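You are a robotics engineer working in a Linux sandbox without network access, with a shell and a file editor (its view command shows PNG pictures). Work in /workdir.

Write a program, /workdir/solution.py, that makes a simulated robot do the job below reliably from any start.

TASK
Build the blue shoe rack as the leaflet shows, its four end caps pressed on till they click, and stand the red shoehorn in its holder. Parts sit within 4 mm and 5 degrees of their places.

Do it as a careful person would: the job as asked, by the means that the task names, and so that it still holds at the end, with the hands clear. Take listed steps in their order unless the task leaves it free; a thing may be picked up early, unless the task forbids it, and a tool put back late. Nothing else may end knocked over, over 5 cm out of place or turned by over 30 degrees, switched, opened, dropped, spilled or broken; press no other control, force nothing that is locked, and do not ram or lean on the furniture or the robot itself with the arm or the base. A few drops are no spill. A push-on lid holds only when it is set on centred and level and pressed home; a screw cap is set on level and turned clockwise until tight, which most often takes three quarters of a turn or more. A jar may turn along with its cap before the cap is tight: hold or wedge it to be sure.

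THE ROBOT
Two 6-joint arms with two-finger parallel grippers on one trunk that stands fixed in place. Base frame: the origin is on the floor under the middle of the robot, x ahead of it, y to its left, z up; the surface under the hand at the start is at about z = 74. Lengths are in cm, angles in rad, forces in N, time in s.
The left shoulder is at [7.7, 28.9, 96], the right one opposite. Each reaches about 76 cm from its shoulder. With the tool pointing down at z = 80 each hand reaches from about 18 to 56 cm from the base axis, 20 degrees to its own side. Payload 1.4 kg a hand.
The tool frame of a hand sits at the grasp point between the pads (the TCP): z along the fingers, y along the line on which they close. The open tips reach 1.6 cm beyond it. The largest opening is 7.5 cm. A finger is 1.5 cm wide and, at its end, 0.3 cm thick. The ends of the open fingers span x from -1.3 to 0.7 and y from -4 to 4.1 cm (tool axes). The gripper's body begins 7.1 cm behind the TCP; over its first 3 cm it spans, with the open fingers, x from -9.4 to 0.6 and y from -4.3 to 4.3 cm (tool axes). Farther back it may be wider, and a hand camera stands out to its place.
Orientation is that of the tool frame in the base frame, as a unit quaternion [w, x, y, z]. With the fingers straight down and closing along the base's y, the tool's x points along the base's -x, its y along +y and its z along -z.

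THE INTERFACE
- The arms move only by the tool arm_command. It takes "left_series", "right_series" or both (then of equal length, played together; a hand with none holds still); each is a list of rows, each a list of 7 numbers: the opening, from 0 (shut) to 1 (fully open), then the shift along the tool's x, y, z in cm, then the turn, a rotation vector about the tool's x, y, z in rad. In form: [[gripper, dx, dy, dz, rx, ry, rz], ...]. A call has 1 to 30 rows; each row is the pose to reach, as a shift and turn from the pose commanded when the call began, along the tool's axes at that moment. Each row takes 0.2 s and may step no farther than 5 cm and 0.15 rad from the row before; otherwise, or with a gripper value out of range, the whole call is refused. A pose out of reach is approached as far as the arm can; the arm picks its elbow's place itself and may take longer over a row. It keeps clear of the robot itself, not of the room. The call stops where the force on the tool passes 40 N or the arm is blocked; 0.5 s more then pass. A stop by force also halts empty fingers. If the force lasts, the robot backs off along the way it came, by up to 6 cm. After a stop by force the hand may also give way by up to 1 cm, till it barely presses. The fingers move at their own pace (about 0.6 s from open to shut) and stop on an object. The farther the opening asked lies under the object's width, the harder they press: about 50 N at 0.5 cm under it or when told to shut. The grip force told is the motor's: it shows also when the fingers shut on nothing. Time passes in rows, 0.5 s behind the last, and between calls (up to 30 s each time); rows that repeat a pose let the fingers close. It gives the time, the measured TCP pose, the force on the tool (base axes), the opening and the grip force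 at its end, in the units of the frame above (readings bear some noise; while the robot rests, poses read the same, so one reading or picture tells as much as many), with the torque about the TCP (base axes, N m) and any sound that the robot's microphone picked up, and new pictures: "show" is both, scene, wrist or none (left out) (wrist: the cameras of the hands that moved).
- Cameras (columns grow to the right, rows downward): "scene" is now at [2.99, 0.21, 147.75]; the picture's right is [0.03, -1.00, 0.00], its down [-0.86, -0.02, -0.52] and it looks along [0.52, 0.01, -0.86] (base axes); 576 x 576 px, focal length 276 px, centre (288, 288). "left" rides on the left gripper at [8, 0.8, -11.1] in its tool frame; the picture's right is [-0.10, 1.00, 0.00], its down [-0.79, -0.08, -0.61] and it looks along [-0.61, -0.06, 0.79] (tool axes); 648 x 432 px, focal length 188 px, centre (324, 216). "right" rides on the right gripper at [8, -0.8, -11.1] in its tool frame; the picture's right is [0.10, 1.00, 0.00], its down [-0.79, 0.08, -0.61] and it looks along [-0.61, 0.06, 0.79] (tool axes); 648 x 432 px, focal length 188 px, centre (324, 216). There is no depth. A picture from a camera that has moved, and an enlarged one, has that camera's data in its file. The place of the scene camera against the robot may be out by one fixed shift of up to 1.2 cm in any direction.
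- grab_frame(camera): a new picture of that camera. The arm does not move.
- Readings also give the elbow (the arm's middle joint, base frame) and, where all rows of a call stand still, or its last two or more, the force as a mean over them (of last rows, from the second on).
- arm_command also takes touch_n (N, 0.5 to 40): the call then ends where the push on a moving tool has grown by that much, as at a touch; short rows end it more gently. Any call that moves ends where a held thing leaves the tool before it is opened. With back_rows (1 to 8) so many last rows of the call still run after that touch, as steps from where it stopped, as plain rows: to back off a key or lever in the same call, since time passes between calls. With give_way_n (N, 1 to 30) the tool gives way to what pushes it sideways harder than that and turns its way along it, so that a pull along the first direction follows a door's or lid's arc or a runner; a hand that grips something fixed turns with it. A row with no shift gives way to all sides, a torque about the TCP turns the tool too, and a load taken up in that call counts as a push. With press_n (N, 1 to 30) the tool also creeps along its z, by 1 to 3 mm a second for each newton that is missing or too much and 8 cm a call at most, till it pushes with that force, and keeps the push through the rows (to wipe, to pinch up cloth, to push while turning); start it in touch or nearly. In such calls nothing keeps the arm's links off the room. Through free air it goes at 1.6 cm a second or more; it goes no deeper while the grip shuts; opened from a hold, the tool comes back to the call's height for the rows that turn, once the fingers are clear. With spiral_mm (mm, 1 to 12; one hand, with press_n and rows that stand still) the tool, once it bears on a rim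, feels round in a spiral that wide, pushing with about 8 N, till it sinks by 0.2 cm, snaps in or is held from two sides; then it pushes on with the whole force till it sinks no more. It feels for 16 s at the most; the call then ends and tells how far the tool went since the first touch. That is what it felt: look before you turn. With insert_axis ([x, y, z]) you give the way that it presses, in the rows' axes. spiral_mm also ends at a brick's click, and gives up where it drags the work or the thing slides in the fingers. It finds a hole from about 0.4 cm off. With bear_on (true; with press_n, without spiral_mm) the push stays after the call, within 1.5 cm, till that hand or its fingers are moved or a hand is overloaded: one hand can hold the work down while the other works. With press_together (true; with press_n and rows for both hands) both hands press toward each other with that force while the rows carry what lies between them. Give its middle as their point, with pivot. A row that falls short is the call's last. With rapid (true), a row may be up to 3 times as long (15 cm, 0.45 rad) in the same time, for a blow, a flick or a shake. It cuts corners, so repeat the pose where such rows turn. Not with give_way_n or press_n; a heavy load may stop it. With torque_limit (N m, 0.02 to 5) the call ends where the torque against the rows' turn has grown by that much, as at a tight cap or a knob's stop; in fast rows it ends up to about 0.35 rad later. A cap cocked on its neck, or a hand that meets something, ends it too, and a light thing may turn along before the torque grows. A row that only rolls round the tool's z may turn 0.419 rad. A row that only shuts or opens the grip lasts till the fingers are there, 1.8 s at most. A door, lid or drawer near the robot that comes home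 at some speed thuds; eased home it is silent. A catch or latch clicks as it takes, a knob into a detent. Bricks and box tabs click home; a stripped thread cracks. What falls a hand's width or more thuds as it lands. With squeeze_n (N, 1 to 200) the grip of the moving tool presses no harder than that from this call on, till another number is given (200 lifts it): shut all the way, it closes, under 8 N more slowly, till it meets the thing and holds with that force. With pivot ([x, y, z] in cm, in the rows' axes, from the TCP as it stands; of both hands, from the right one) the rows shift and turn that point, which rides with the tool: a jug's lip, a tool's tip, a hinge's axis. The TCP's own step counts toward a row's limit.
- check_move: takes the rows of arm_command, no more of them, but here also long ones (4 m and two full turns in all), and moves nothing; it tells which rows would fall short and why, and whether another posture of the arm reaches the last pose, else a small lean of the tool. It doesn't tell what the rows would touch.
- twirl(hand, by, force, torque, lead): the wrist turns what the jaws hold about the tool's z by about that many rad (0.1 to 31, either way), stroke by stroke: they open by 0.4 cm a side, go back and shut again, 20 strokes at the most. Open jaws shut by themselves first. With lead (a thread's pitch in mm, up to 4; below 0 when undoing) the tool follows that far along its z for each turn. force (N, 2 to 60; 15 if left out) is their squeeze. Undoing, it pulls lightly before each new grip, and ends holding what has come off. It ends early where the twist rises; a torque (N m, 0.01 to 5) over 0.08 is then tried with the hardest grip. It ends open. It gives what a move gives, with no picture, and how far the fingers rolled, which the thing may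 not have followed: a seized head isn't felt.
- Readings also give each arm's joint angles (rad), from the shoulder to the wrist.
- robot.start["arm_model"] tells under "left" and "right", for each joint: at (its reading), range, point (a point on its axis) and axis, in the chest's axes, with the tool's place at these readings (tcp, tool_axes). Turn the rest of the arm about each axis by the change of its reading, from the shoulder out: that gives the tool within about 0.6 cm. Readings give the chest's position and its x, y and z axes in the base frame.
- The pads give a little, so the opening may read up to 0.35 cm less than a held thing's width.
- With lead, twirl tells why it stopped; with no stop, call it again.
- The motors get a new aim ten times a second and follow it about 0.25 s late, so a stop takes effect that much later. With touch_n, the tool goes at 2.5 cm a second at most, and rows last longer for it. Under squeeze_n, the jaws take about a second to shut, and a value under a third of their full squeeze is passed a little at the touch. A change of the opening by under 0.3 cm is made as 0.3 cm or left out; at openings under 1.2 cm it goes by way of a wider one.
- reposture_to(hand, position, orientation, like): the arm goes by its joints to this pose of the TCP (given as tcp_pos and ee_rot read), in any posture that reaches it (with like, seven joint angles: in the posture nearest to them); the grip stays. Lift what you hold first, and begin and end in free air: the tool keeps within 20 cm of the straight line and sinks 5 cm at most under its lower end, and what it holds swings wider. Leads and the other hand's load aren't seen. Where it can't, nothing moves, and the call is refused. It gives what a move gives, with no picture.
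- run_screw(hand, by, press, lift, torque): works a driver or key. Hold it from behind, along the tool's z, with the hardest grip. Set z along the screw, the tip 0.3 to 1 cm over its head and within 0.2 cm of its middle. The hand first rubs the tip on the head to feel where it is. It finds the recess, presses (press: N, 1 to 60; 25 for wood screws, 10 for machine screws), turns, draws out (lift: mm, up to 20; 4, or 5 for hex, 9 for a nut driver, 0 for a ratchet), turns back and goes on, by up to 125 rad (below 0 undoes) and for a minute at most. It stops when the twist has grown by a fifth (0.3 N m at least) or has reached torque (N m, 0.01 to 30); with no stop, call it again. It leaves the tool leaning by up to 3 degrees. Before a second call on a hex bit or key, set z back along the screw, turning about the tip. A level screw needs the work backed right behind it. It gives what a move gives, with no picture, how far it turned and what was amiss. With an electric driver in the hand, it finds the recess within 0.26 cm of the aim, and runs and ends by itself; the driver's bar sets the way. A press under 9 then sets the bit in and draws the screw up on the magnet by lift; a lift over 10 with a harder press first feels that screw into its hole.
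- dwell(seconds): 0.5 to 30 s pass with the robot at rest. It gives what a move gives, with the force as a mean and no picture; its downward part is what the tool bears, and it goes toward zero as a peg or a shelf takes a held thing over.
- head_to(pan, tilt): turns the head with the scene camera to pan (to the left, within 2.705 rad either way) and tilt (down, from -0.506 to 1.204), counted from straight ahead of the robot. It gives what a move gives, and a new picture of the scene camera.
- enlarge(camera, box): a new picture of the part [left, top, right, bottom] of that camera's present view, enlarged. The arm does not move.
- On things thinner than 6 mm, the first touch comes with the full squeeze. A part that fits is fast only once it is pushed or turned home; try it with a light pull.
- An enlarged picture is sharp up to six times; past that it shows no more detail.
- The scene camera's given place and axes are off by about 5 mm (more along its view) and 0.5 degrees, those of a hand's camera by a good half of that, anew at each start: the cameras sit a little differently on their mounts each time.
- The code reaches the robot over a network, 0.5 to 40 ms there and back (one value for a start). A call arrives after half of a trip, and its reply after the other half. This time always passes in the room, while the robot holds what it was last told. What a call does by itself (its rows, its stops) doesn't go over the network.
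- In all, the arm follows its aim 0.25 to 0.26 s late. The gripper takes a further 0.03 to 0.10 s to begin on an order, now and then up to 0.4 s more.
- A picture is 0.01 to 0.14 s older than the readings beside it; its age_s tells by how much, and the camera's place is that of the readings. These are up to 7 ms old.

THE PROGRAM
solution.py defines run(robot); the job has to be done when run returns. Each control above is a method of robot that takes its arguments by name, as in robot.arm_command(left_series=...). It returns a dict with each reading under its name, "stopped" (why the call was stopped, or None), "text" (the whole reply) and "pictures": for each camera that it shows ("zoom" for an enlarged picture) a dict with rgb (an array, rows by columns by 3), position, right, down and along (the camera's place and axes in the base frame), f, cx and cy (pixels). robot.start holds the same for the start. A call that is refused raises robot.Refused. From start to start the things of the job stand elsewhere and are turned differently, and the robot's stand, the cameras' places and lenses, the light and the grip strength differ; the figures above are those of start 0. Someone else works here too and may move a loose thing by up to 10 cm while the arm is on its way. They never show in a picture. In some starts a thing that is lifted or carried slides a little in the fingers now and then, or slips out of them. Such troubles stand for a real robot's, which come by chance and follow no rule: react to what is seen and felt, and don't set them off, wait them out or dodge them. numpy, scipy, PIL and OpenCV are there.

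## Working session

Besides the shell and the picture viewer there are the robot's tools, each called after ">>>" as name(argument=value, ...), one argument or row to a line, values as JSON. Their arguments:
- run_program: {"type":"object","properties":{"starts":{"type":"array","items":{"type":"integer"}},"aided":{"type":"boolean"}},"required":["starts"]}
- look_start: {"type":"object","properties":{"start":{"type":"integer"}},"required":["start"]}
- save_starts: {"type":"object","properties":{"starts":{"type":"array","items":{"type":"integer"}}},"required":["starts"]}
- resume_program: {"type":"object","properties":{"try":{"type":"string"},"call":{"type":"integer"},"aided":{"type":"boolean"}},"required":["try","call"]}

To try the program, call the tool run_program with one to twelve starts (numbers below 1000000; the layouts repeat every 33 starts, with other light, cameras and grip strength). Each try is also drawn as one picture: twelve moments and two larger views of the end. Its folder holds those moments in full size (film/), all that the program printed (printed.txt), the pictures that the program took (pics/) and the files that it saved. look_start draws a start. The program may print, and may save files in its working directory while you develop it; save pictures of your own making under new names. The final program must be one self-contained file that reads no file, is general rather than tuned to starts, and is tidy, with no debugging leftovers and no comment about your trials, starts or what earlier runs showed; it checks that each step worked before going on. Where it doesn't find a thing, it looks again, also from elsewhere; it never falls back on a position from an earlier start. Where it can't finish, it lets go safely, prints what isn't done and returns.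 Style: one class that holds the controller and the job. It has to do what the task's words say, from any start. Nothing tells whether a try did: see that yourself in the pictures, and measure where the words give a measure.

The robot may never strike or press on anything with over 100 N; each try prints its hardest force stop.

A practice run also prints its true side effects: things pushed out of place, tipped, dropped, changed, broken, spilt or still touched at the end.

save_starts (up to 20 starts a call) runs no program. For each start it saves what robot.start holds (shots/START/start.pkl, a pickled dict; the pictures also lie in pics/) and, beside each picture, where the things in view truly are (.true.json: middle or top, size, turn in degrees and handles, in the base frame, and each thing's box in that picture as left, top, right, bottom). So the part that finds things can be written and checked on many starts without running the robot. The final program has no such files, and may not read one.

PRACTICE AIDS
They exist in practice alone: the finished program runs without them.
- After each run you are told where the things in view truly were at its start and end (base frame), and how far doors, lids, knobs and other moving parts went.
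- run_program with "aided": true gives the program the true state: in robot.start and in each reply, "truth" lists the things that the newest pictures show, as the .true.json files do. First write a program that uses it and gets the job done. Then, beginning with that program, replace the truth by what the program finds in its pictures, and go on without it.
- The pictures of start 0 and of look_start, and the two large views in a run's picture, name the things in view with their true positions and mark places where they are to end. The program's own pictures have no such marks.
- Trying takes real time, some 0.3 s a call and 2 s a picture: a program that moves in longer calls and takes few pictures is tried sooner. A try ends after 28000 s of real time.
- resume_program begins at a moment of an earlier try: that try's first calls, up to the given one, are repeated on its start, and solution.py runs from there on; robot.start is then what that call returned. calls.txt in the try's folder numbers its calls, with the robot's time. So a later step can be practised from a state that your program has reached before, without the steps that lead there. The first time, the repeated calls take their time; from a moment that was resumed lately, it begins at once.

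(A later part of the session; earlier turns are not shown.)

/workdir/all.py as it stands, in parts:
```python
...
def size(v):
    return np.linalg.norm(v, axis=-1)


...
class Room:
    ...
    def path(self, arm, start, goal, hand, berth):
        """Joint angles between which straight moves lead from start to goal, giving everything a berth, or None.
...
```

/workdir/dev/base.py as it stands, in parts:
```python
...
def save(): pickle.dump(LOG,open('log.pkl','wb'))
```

```bash
cd /workdir; sed -n 1,420p solution.py
```

```text
"""Builds the blue shoe rack of the leaflet and stands the shoehorn in its holder.

Every part is found by fitting its outline to the camera pictures, and is steered to its seat by
what the cameras see. Lengths are in cm, angles in rad, poses are 4 x 4 matrices.
"""
import contextlib
import itertools
import re
from collections import namedtuple

import cv2
import numpy as np
from scipy import ndimage
from scipy.linalg import block_diag
from scipy.sparse import csgraph, csr_matrix
from scipy.spatial import ConvexHull
from scipy.spatial.transform import Rotation

TABLE = 74.0
QUARTER = np.pi / 2
UP = np.array([0.0, 0.0, 1.0])


# ---------------------------------------------------------------- poses

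def turn(vector):
    return Rotation.from_rotvec(vector).as_matrix()


def spin(axis, angle):
    """Turns about a coordinate axis, for an array of angles."""
    angle = np.asarray(angle, float)
    R = np.zeros(angle.shape + (3, 3))
    i, j = (axis + 1) % 3, (axis + 2) % 3
    R[..., axis, axis] = 1
    R[..., i, i] = R[..., j, j] = np.cos(angle)
    R[..., j, i], R[..., i, j] = np.sin(angle), -np.sin(angle)
    return R


def pose(place=(0, 0, 0), axes=np.eye(3)):
    place = np.asarray(place, float)
    T = np.zeros(np.broadcast_shapes(place.shape[:-1], axes.shape[:-2]) + (4, 4))
    T[..., :3, :3], T[..., :3, 3], T[..., 3, 3] = axes, place, 1
    return T


def turned(axis, angle):
    return pose(axes=spin(axis, angle))


def flat(x, y, z, yaw=0.0):
    return pose(np.stack(np.broadcast_arrays(x, y, z), -1), spin(2, yaw))


def inv(T):
    return np.linalg.inv(T)


def apply(T, points):
    """Points in the frame of pose T (or of each of many poses), taken to the frame that T is in."""
    points = np.asarray(points, float)
    return points @ np.swapaxes(T[..., :3, :3], -1, -2) + (T[:3, 3] if T.ndim == 2 else T[..., None, :3, 3])


def step(twist):
    return pose(twist[..., :3], turn(twist[..., 3:]))


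def gap(A, B):
    """The shift and turn from pose A to pose B, in A's axes."""
    D = inv(A) @ B
    return np.concatenate([D[..., :3, 3], Rotation.from_matrix(D[..., :3, :3]).as_rotvec()], -1)


def between(A, B, shift, angle):
    """Poses that lead straight from A to B, B included, in steps of at most a shift and an angle."""
    way = gap(A, B)
    count = int(max(size(way[:3]) / shift, size(way[3:]) / angle)) + 1
    return list(A @ step(np.outer(np.arange(1, count + 1) / count, way)))


def adjoint(T):
    """Takes small shifts and turns of the frame T to the frame that T is in."""
    R = T[:3, :3]
    return np.block([[R, np.cross(T[:3, 3], R.T).T], [np.zeros((3, 3)), R]])


def shifted(T, by):
    return pose(T[..., :3, 3] + by, T[..., :3, :3])


def raised(T, by):
    return shifted(T, np.multiply.outer(by, UP))


def moved(T, point, twist):
    """The pose T, turned about a point and shifted, in the room's axes."""
    return pose(point) @ step(twist) @ shifted(T, -point)


def yaw_of(T):
    return np.arctan2(T[..., 1, 0], T[..., 0, 0])


def wrap(angle):
    return (angle + np.pi) % (2 * np.pi) - np.pi


def size(v):
    return np.linalg.norm(v, axis=-1)


def unit(v):
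    return np.asarray(v, float) / np.maximum(size(v), 1e-9)[..., None]


def tool(place, yaw=0.0, tilt=0.0):
    """A tool pose with the fingers down, leaning by tilt toward the heading yaw, closing across it."""
    return pose(place, spin(2, yaw) @ spin(1, -np.asarray(tilt)) @ np.diag([-1.0, 1.0, -1.0]))


def degrees(first, last, by):
    return np.radians(np.arange(first, last + by / 2, by))

# ---------------------------------------------------------------- shapes

def corners(low, high):
    return np.array(list(itertools.product(*zip(low, high))), float)


def prism(z0, z1, radius, sides=12):
    a = np.arange(sides) * 2 * np.pi / sides
    return np.array([[radius * np.cos(t), radius * np.sin(t), z] for z in (z0, z1) for t in a])


def faces(points):
    """The planes that bound the convex hull of the points."""
    return np.unique(np.round(ConvexHull(points).equations, 5), axis=0)


class Shape:
    """A rigid thing: its colour, the edges that pictures show of it, and the blocks that it fills.

    boxes, rods (along z) and solids hide what is behind them; boxes, rods, rings and lines give edges.
    It counts as seen where the share match of its edges is found. It can lie tipped by each of rolls about its y.
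    """

    def __init__(self, colour, blocks=(), boxes=(), rods=(), rings=(), lines=(), solids=(), spacing=0.3, match=0.58, rolls=(0,)):
        self.colour, self.spacing, self.match, self.rods, self.rolls = colour, spacing, match, list(rods), rolls
        self.blocks, self.boxes = (np.array(b, float).reshape(-1, 2, 3) for b in (blocks, boxes))
        self.solids = [corners(*box) for box in self.boxes] + [np.array(s, float) for s in solids]
        self.solids += [prism(z0, z1, 0.97 * radius) for z0, z1, radius in rods]
        self.planes = [faces(solid) for solid in self.solids]
        self.hull = np.vstack(self.solids)
        self.middle = (self.hull.min(0) + self.hull.max(0)) / 2
        self.radius = size(self.hull - self.middle).max()
        found = [self.box_edges(box) for box in self.boxes]
        found += [self.line(*ends) for ends in lines] + [self.ring(*ring) for ring in rings]
        self.edges = np.vstack(found + [np.zeros((0, 6))])
        self.edges = self.edges[np.unique(np.round(self.edges[:, :3], 2), axis=0, return_index=True)[1]]
        self.balls = np.vstack([self.balls_in(*block) for block in self.blocks] + [np.zeros((0, 4))])

    @staticmethod
    def balls_in(low, high):
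        """Balls (x, y, z, radius) that fill a block."""
        radius = (high - low).min() / 2
        rows = [np.linspace(a + radius, b - radius, int(np.ceil((b - a - 2 * radius) / max(radius, 1.2) - 1e-6)) + 1)
                for a, b in zip(low, high)]
        return np.array([(*centre, radius) for centre in itertools.product(*rows)])

    def resting(self, roll):
        """The pose in which the shape, tipped by roll, touches the level z = 0."""
        T = turned(1, roll) @ pose(-self.middle * UP)
        return raised(T, -min(apply(T, corners(*block))[:, 2].min() for block in self.blocks))

    def roll_in(self, T):
        """That of the rolls which comes nearest to the pose T."""
        return min(self.rolls, key=lambda roll: size((spin(1, roll)[2] - T[2, :3]) * [0.1, 0, 1]))

    def weights(self, edges):
        """How much each edge point tells: the few crosswise ones of a slender thing fix where it ends."""
        extent = np.ptp(self.hull, axis=0)
        crosswise = np.abs(edges[:, 3 + extent.argmax()]) < 0.5
        return 1 + crosswise * (extent.max() / np.median(extent) // 6)

    def line(self, a, b):
        a, b = np.array(a, float), np.array(b, float)
        n = max(1, int(np.linalg.norm(b - a) / self.spacing))
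        points = a + np.outer((np.arange(n) + 0.5) / n, b - a)
        return np.hstack([points, np.tile(unit(b - a), (n, 1))])

    def ring(self, x, y, z, radius):
        a = np.linspace(0, 2 * np.pi, max(12, int(10 * radius / self.spacing)), endpoint=False)
        return np.stack([x + radius * np.cos(a), y + radius * np.sin(a), z + 0 * a, -np.sin(a), np.cos(a), 0 * a], 1)

    def box_edges(self, box):
        """Those stretches of a box's edges that are edges of the whole shape."""
        found = []
        for a, b in itertools.combinations(corners(*box), 2):
            if np.count_nonzero(a != b) == 1:
                edge, (u, v) = self.line(a, b), np.eye(3)[a == b] * 0.02
                probes = edge[:, None, None, :3] + np.array([u + v, u - v, v - u, -u - v])[:, None]
                inside = ((probes > self.boxes[:, 0]) & (probes < self.boxes[:, 1])).all(3).any(2)
                found.append(edge[inside.sum(1) % 2 == 1])
        return np.vstack(found)

    def outline(self, eye):
        """Points and directions of all edges, with the rods' flanks as seen from the eye."""
        found, reach, heading = [self.edges], np.hypot(*eye[:2]), np.arctan2(eye[1], eye[0])
        for z0, z1, radius in self.rods:
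            for side in (-1, 1) if reach > 1.3 * radius else ():
                a = heading + side * np.arccos(radius / reach)
                x, y = radius * np.cos(a), radius * np.sin(a)
                found.append(self.line((x, y, z0), (x, y, z1)))
        return np.vstack(found)


def notched_bar(x, inward, low, high):
    """The boxes of a bar along y at x whose four notches open upward and toward inward."""
    back, front = sorted((x, x - 1.285 * inward)), sorted((x, x + 1.285 * inward))
    ends = [-11.17] + [y + side * 0.72 for y in NOTCHES for side in (-1, 1)] + [11.17]
    floor = high - NOTCH_DEPTH
    boxes = [[(back[0], -11.17, low), (back[1], 11.17, high)], [(front[0], -11.17, low), (front[1], 11.17, floor)]]
    return boxes + [[(front[0], a, floor), (front[1], b, high)] for a, b in zip(ends[::2], ends[1::2])]


def rectangle(x0, x1, y0, y1, z):
    loop = [(x0, y0, z), (x1, y0, z), (x1, y1, z), (x0, y1, z)]
    return list(zip(loop, loop[1:] + loop[:1]))


def column(z0, z1, radius):
    return [(-radius, -radius, z0), (radius, radius, z1)]


def chain(points):
    return list(zip(points, points[1:]))


def comb(x):
    """The boxes of one of the two combs in which the rails come."""
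    ends = [-12.56] + [y + side * 0.775 for y in TRAY_SLOTS for side in (-1, 1)] + [12.56]
    teeth = [[(x - 0.775, a, 1.35), (x + 0.775, b, 2.08)] for a, b in zip(ends[::2], ends[1::2])]
    return teeth + [[(x - 0.775, -12.56, 0), (x + 0.775, 12.56, 1.35)]]


def horn_shape():
    """A square stem that flares into a thin blade, hollow toward +x. Each slice gives its height, rim and back."""
    slices = [(0, 0.4, 0.89, -0.4, 0.89), (4.93, 0.4, 0.89, -0.4, 0.89), (8.0, 0.43, 1.4, -0.32, 0),
              (11.08, 0.58, 1.82, -0.17, 0), (12.5, 0.64, 1.95, -0.13, 0), (13.66, 0.62, 1.83, -0.1, 0),
              (14.6, 0.42, 1.43, -0.1, 0), (15.05, 0.14, 0.68, -0.1, 0)]
    rims, backs = ([[(row[k], side * row[k + 1], row[0]) for row in slices] for side in (-1, 1)] for k in (1, 3))
    lines = chain(rims[0] + rims[1][::-1]) + [back[:2] for back in backs] + chain(backs[0][2:])
    solids = [[rail[k] for rail in rims + backs for k in (n, n + 1)] for n in range(len(slices) - 1)]
    return Shape("red", [[(-0.4, -0.89, 0), (0.4, 0.89, 7)], [(-0.3, -1.9, 7), (0.6, 1.9, 15)]],
                 lines=lines + rectangle(-0.4, 0.4, -0.89, 0.89, 0), solids=solids, match=0.45, rolls=(QUARTER, -QUARTER))


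def finger_shape(side):
    slices = [(1.65, -0.6, 0.28), (0.3, -1.8, 0.45), (-0.9, -3.0, 0.85), (-5, -9.3, 2.9), (-6.3, -9.3, 2.9)]
    solids = [[(x, side * y, z) for z, back, thick in part for x in (0.7, back) for y in (0, thick)]
              for part in (slices[:3], slices[2:])]
    outline = [(0.99, 1.29, -3.3), (0.61, 0.745, -0.9), (0.78, 0.4, 0.3), (0.65, 0.277, 1.6), (0.65, 0, 1.6),
               (-0.43, 0, 1.6), (-1.62, 0, 0.3), (-2.39, 0, -0.9), (-3.6, 0, -2.8)]
    return Shape("grey", solids=solids, lines=chain([(x, side * y, z) for x, y, z in outline]), spacing=0.12)


NOTCHES = (-6.0, -2.0, 2.0, 6.0)
SPAN, PITCH, SLOT = 13.5, 9.8, (15.8, -4.0)
FOOT_TOP, FRAME_TOP, NOTCH_DEPTH, FLOOR, STAND_FLOOR = 3.6, 2.6, 1.3, 0.8, 0.6
POST_LENGTH, SHOULDER, RAIL_HALF, RAIL_RADIUS, CAP_HEIGHT = 19.1, 15.0, 13.35, 0.65, 2.08
TRAY_SLOTS = (np.arange(8) - 3.5) * 3.1
STAND_SLOTS = (np.arange(5) - 2) * 4.7
HOLES = [(x, y) for x in (-SPAN, SPAN) for y in (-PITCH, PITCH)]

CROSSBARS = [[(1.285 - SPAN, y - 1.045, 0.09), (SPAN - 1.285, y + 1.045, 1.17)] for y in (-PITCH, PITCH)]
HOLDER = [(SPAN + 1.285, -5.56, 0.09), (16.71, -2.44, 3.52)]
FOOT = Shape("blue", [[(x - 1.3, -11.2, 0), (x + 1.3, 11.2, FOOT_TOP)] for x in (-SPAN, SPAN)] + CROSSBARS + [HOLDER],
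             boxes=notched_bar(SPAN, -1, 0.09, 3.57) + notched_bar(-SPAN, 1, 0.09, 3.57) + CROSSBARS + [HOLDER],
             rings=[(x, y, FOOT_TOP, 0.85) for x, y in HOLES],
             lines=rectangle(SLOT[0] - 0.485, SLOT[0] + 0.485, SLOT[1] - 0.985, SLOT[1] + 0.985, 3.54))
FRAME = Shape("blue", [(-1.3, -11.2, 0), (1.3, 11.2, FRAME_TOP)], boxes=notched_bar(0, -1, 0.02, 2.58), match=0.68,
              rings=[(0, y, z, 0.65) for y in (-PITCH, PITCH) for z in (0, FRAME_TOP)], rolls=(0, QUARTER, -QUARTER, np.pi))
RAIL = Shape("grey", column(-RAIL_HALF, RAIL_HALF, RAIL_RADIUS), rods=[(-RAIL_HALF, RAIL_HALF, RAIL_RADIUS)],
             rings=[(0, 0, z, RAIL_RADIUS) for z in (-RAIL_HALF, RAIL_HALF)], rolls=(QUARTER,))
POST = Shape("grey", [column(0, SHOULDER, 0.78), column(SHOULDER, POST_LENGTH, 0.61)],
             rods=[(0, SHOULDER, 0.78), (SHOULDER, POST_LENGTH - 0.25, 0.61)],
             rings=[(0, 0, 0, 0.78), (0, 0, SHOULDER, 0.78), (0, 0, POST_LENGTH, 0.38)], rolls=(QUARTER,))
CAP = Shape("blue", column(0, CAP_HEIGHT, 1.0), rods=[(0, 1.76, 1.0)], spacing=0.15, rolls=(0, QUARTER, np.pi),
            rings=[(0, 0, 0, 0.66), (0, 0, 0, 1.0), (0, 0, 1.76, 1.0), (0, 0, CAP_HEIGHT, 0.695)],
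            solids=[np.vstack([prism(0, 1.76, 0.97), prism(0, CAP_HEIGHT, 0.67)])])
HORN = horn_shape()
TRAY_BARS = [[(-8.725, a, 0), (8.725, b, 0.85)] for a, b in ((-12.56, -11.18), (11.18, 12.56))]
TRAY = Shape("wood", [[(x - 0.775, -12.56, 0), (x + 0.775, 12.56, 2.08)] for x in (-9.5, 9.5)] + TRAY_BARS,
             boxes=comb(-9.5) + comb(9.5) + TRAY_BARS, match=0.5)
STAND_BOX = [(-11.4, -2.4, 0), (11.4, 2.4, 2.97)]
STAND = Shape("wood", STAND_BOX, boxes=STAND_BOX)
LEAFLET = Shape("grey", [(-0.3, -21.5, 0), (15, 21.5, 31)], solids=[corners((0.1, -21.3, 0), (0.4, 21.3, 30.5))],
                lines=chain([(0, -21.3, 0), (0, 21.3, 0), (0, 21.3, 30.5), (0, -21.3, 30.5), (0, -21.3, 0)]))
HAND = Shape("grey", solids=[corners((-9.4, -4.4, -8.4), (0.8, 4.4, -6.0)), prism(-18, -8, 3.0) - [4.4, 0, 0]])
FINGERS = [finger_shape(side) for side in (-1, 1)]


# ---------------------------------------------------------------- fitting shapes to pictures

class Body:
    """A pose relative to a parent (or to the room), with the shape that rides on it."""

    def __init__(self, T, shape=None, parent=None, kind=None):
        self.T, self.shape, self.parent, self.kind, self.slots = T, shape, parent, kind, None

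    def world(self):
        return self.parent.world() @ self.T if self.parent else self.T

    def middle(self):
        return apply(self.world(), self.shape.middle)

    def hull(self):
        return apply(self.world(), self.shape.hull)

    def lineage(self):
        return [self] + (self.parent.lineage() if self.parent else [])

    def put(self, T, parent=None):
        """Sets the pose in the room, and what the body moves with from now on."""
        self.T, self.parent = inv(parent.world()) @ T if parent else T, parent

    def basis(self):
        """How the pose moves with the body's estimated numbers."""
        return np.eye(6)

    def nudge(self, by):
        self.T = self.T @ step(by)


class Belief:
    """The joint covariance of all that is estimated: the poses of things and cameras, and the arms' errors."""

    def __init__(self):
        self.P, self.bodies = np.zeros((0, 0)), []

    def add(self, body, spread=(0,) * 6):
        body.slots = len(self.P) + np.arange(len(spread))
        self.P = block_diag(self.P, np.diag(np.square(spread)))
        self.bodies.append(body)
        return body

    def fade(self, slots, kept):
        self.P[slots] *= kept
        self.P[:, slots] *= kept

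    def doubt(self, body, spread, frame=None, afresh=False):
        """Adds doubt of three shifts and three turns, in the axes of frame or else level about the body's middle."""
        slots = body.slots[-6:]
        if afresh:
            self.fade(slots, 0)
        A = adjoint(inv(body.world()) @ (pose(body.middle()) if frame is None else frame)) * spread
        self.P[np.ix_(slots, slots)] += A @ A.T

    def attach(self, body, parent):
        """Lets the body, where it is now, move with another parent."""
        M, back = np.eye(len(self.P)), inv(body.world())
        M[body.slots] = 0
        for sign, nodes in ((1, body.lineage()), (-1, parent.lineage() if parent else [])):
            for node in nodes:
                M[np.ix_(body.slots, node.slots)] += sign * adjoint(back @ node.world()) @ node.basis()
        self.P = M @ self.P @ M.T
        body.put(body.world(), parent)

    def basis(self, bodies):
        G = np.zeros((6 * len(bodies), len(self.P)))
        for k, body in enumerate(bodies):
            G[6 * k:6 * k + 6, body.slots] = body.basis()
        return G

    def update(self, G, spread, offset, information):
        gain = self.P @ G.T
        change = gain @ np.linalg.solve(spread, offset)
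        self.P -= gain @ np.linalg.solve(np.eye(len(G)) + information @ spread, information) @ gain.T
        self.P = (self.P + self.P.T) / 2
        for body in self.bodies:
            body.nudge(change[body.slots])


class View:
    """A picture, the body of the camera that took it, and the bodies and balls that may block its sight.

    Fits pass over the pixels that are marked as left_out, and ask for a thing's colour only while it counts as coloured.
    """

    def __init__(self, picture, camera, solids=(), balls=np.zeros((0, 4))):
        self.camera, self.solids, self.balls, self.f = camera, list(solids), balls, float(picture["f"])
        self.centre = np.array([picture["cx"], picture["cy"]], float) - 0.5
        self.rgb = cv2.GaussianBlur(np.asarray(picture["rgb"], np.float32), (0, 0), 0.7)
        self.size = np.array(self.rgb.shape[1::-1])
        self.balanced = self.rgb / self.grey_cast()
        self.maps, self.left_out, self.coloured = {}, self.silhouette([]), True

    def grey_cast(self):
        pixels = self.rgb[::4, ::4].reshape(-1, 3) + 1
        tint = pixels / pixels.mean(1, keepdims=True)
        grey = (np.ptp(tint, axis=1) < 0.45) & (tint[:, 2] < 1.1) & (pixels.mean(1) > 0.5 * pixels.mean())
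        return np.median(tint[grey], axis=0).astype(np.float32) if grey.sum() > 50 else np.ones(3, np.float32)

    def colour(self, name):
        """How much each pixel has of a colour: about 0 for none and 1 for the full colour."""
        if name not in self.maps:
            r, g, b = np.moveaxis(self.balanced, 2, 0)
            total = r + g + b + 25
            if name == "blue":
                self.maps[name] = (b - r) / total / 0.3
            elif name == "red":
                self.maps[name] = (r - 2 * g + b) / total / 0.4
            elif name == "wood":
                self.maps[name] = (np.minimum(r - b, 2.5 * (g - b))) / total / 0.2
            else:
                self.maps[name] = np.log(total) / 0.7
        return self.maps[name]
```

```bash
cd /workdir; python3 - <<'E'
import glob,os,re
from PIL import Image, ImageDraw
for s in (20,):
    fs=sorted(glob.glob(f'runs/030_start{s}/pics/*.png'),key=lambda f:int(os.path.basename(f).split('_')[0]))[-6:]
    ims=[Image.open(f) for f in fs]
    print([i.size for i in ims])
    W=Image.new('RGB',(3*500,2*500))
    for k,i in enumerate(ims): W.paste(i.resize((500,500)),(k%3*500,k//3*500))
    W.save('pics/end_20.png')
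E
```

```text
[(576, 576), (576, 576), (576, 576), (576, 576), (648, 432), (648, 432)]
```

View /workdir/pics/end_20.png

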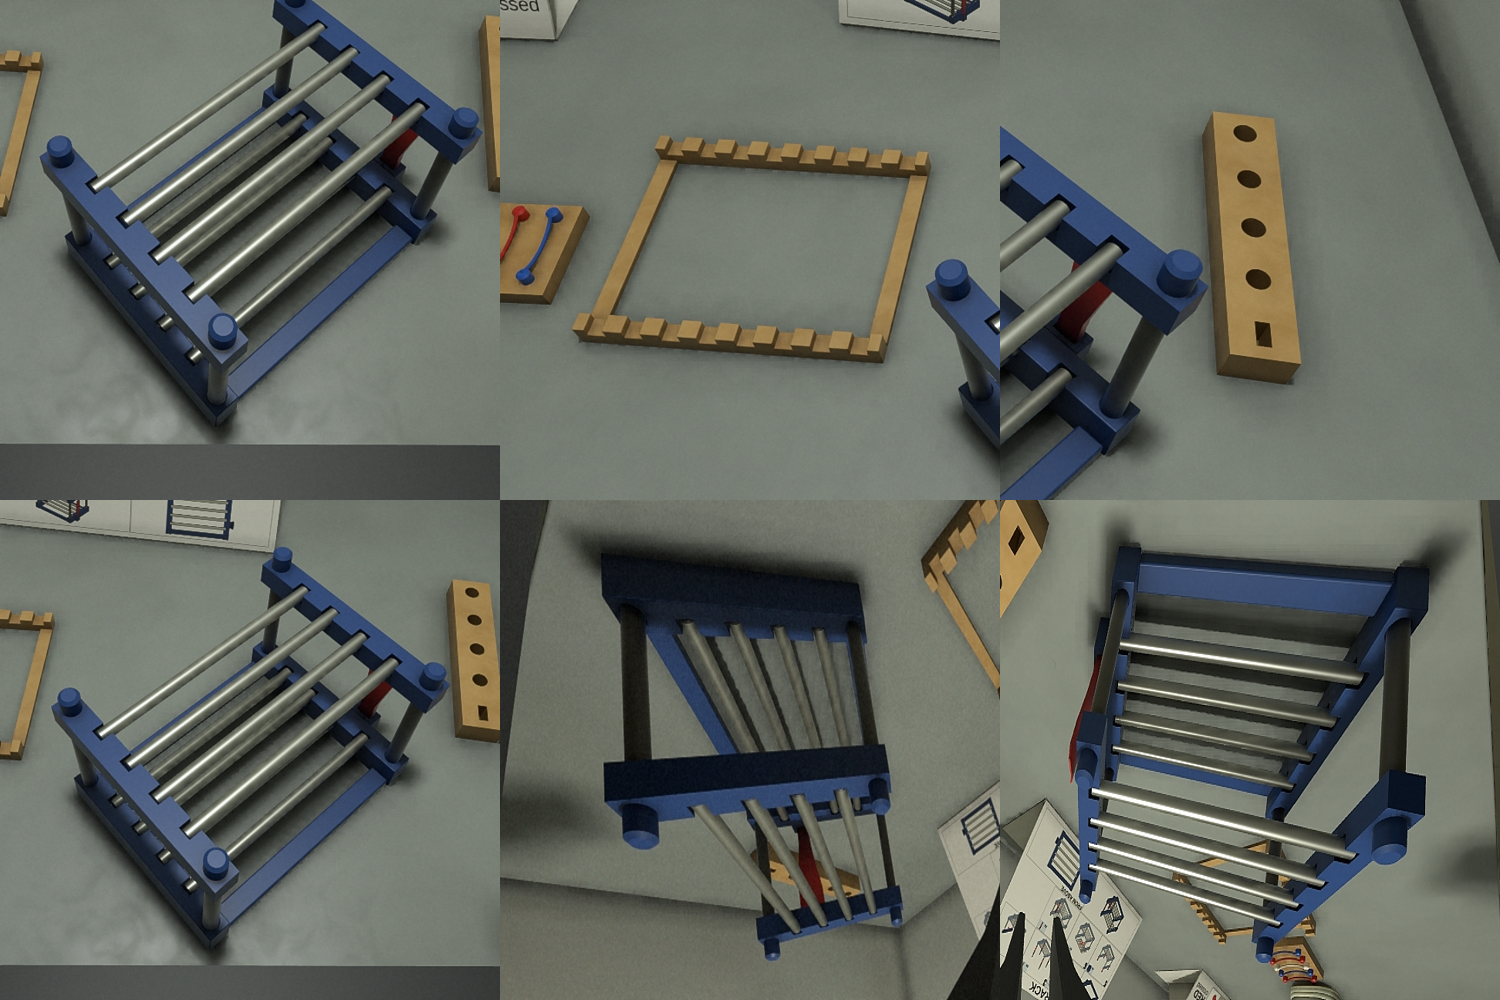

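```bash
cd /workdir; cat > dev/ends.py <<'E'
import glob,os,sys
from PIL import Image, ImageDraw
out=sys.argv[1]; runs=sys.argv[2:]
W=Image.new('RGB',(3*520,((len(runs)+2)//3)*520))
for k,r in enumerate(runs):
    fs=sorted(glob.glob(f'runs/{r}/pics/*.png'),key=lambda f:int(os.path.basename(f).split('_')[0]))[-8:]
    ims=[i for i in map(Image.open,fs) if i.size[0]==i.size[1]]
    i=ims[-1].convert('RGB').resize((520,520)); ImageDraw.Draw(i).text((5,5),r,fill='yellow')
    W.paste(i,(k%3*520,k//3*520))
W.save(out)
E
python3 dev/ends.py pics/end_a.png 030_start2{1,2,3,4,5,6}; python3 dev/ends.py pics/end_b.png 030_start2{7,8,9} 030_start3{0,1}
```

```text
(no output)
```

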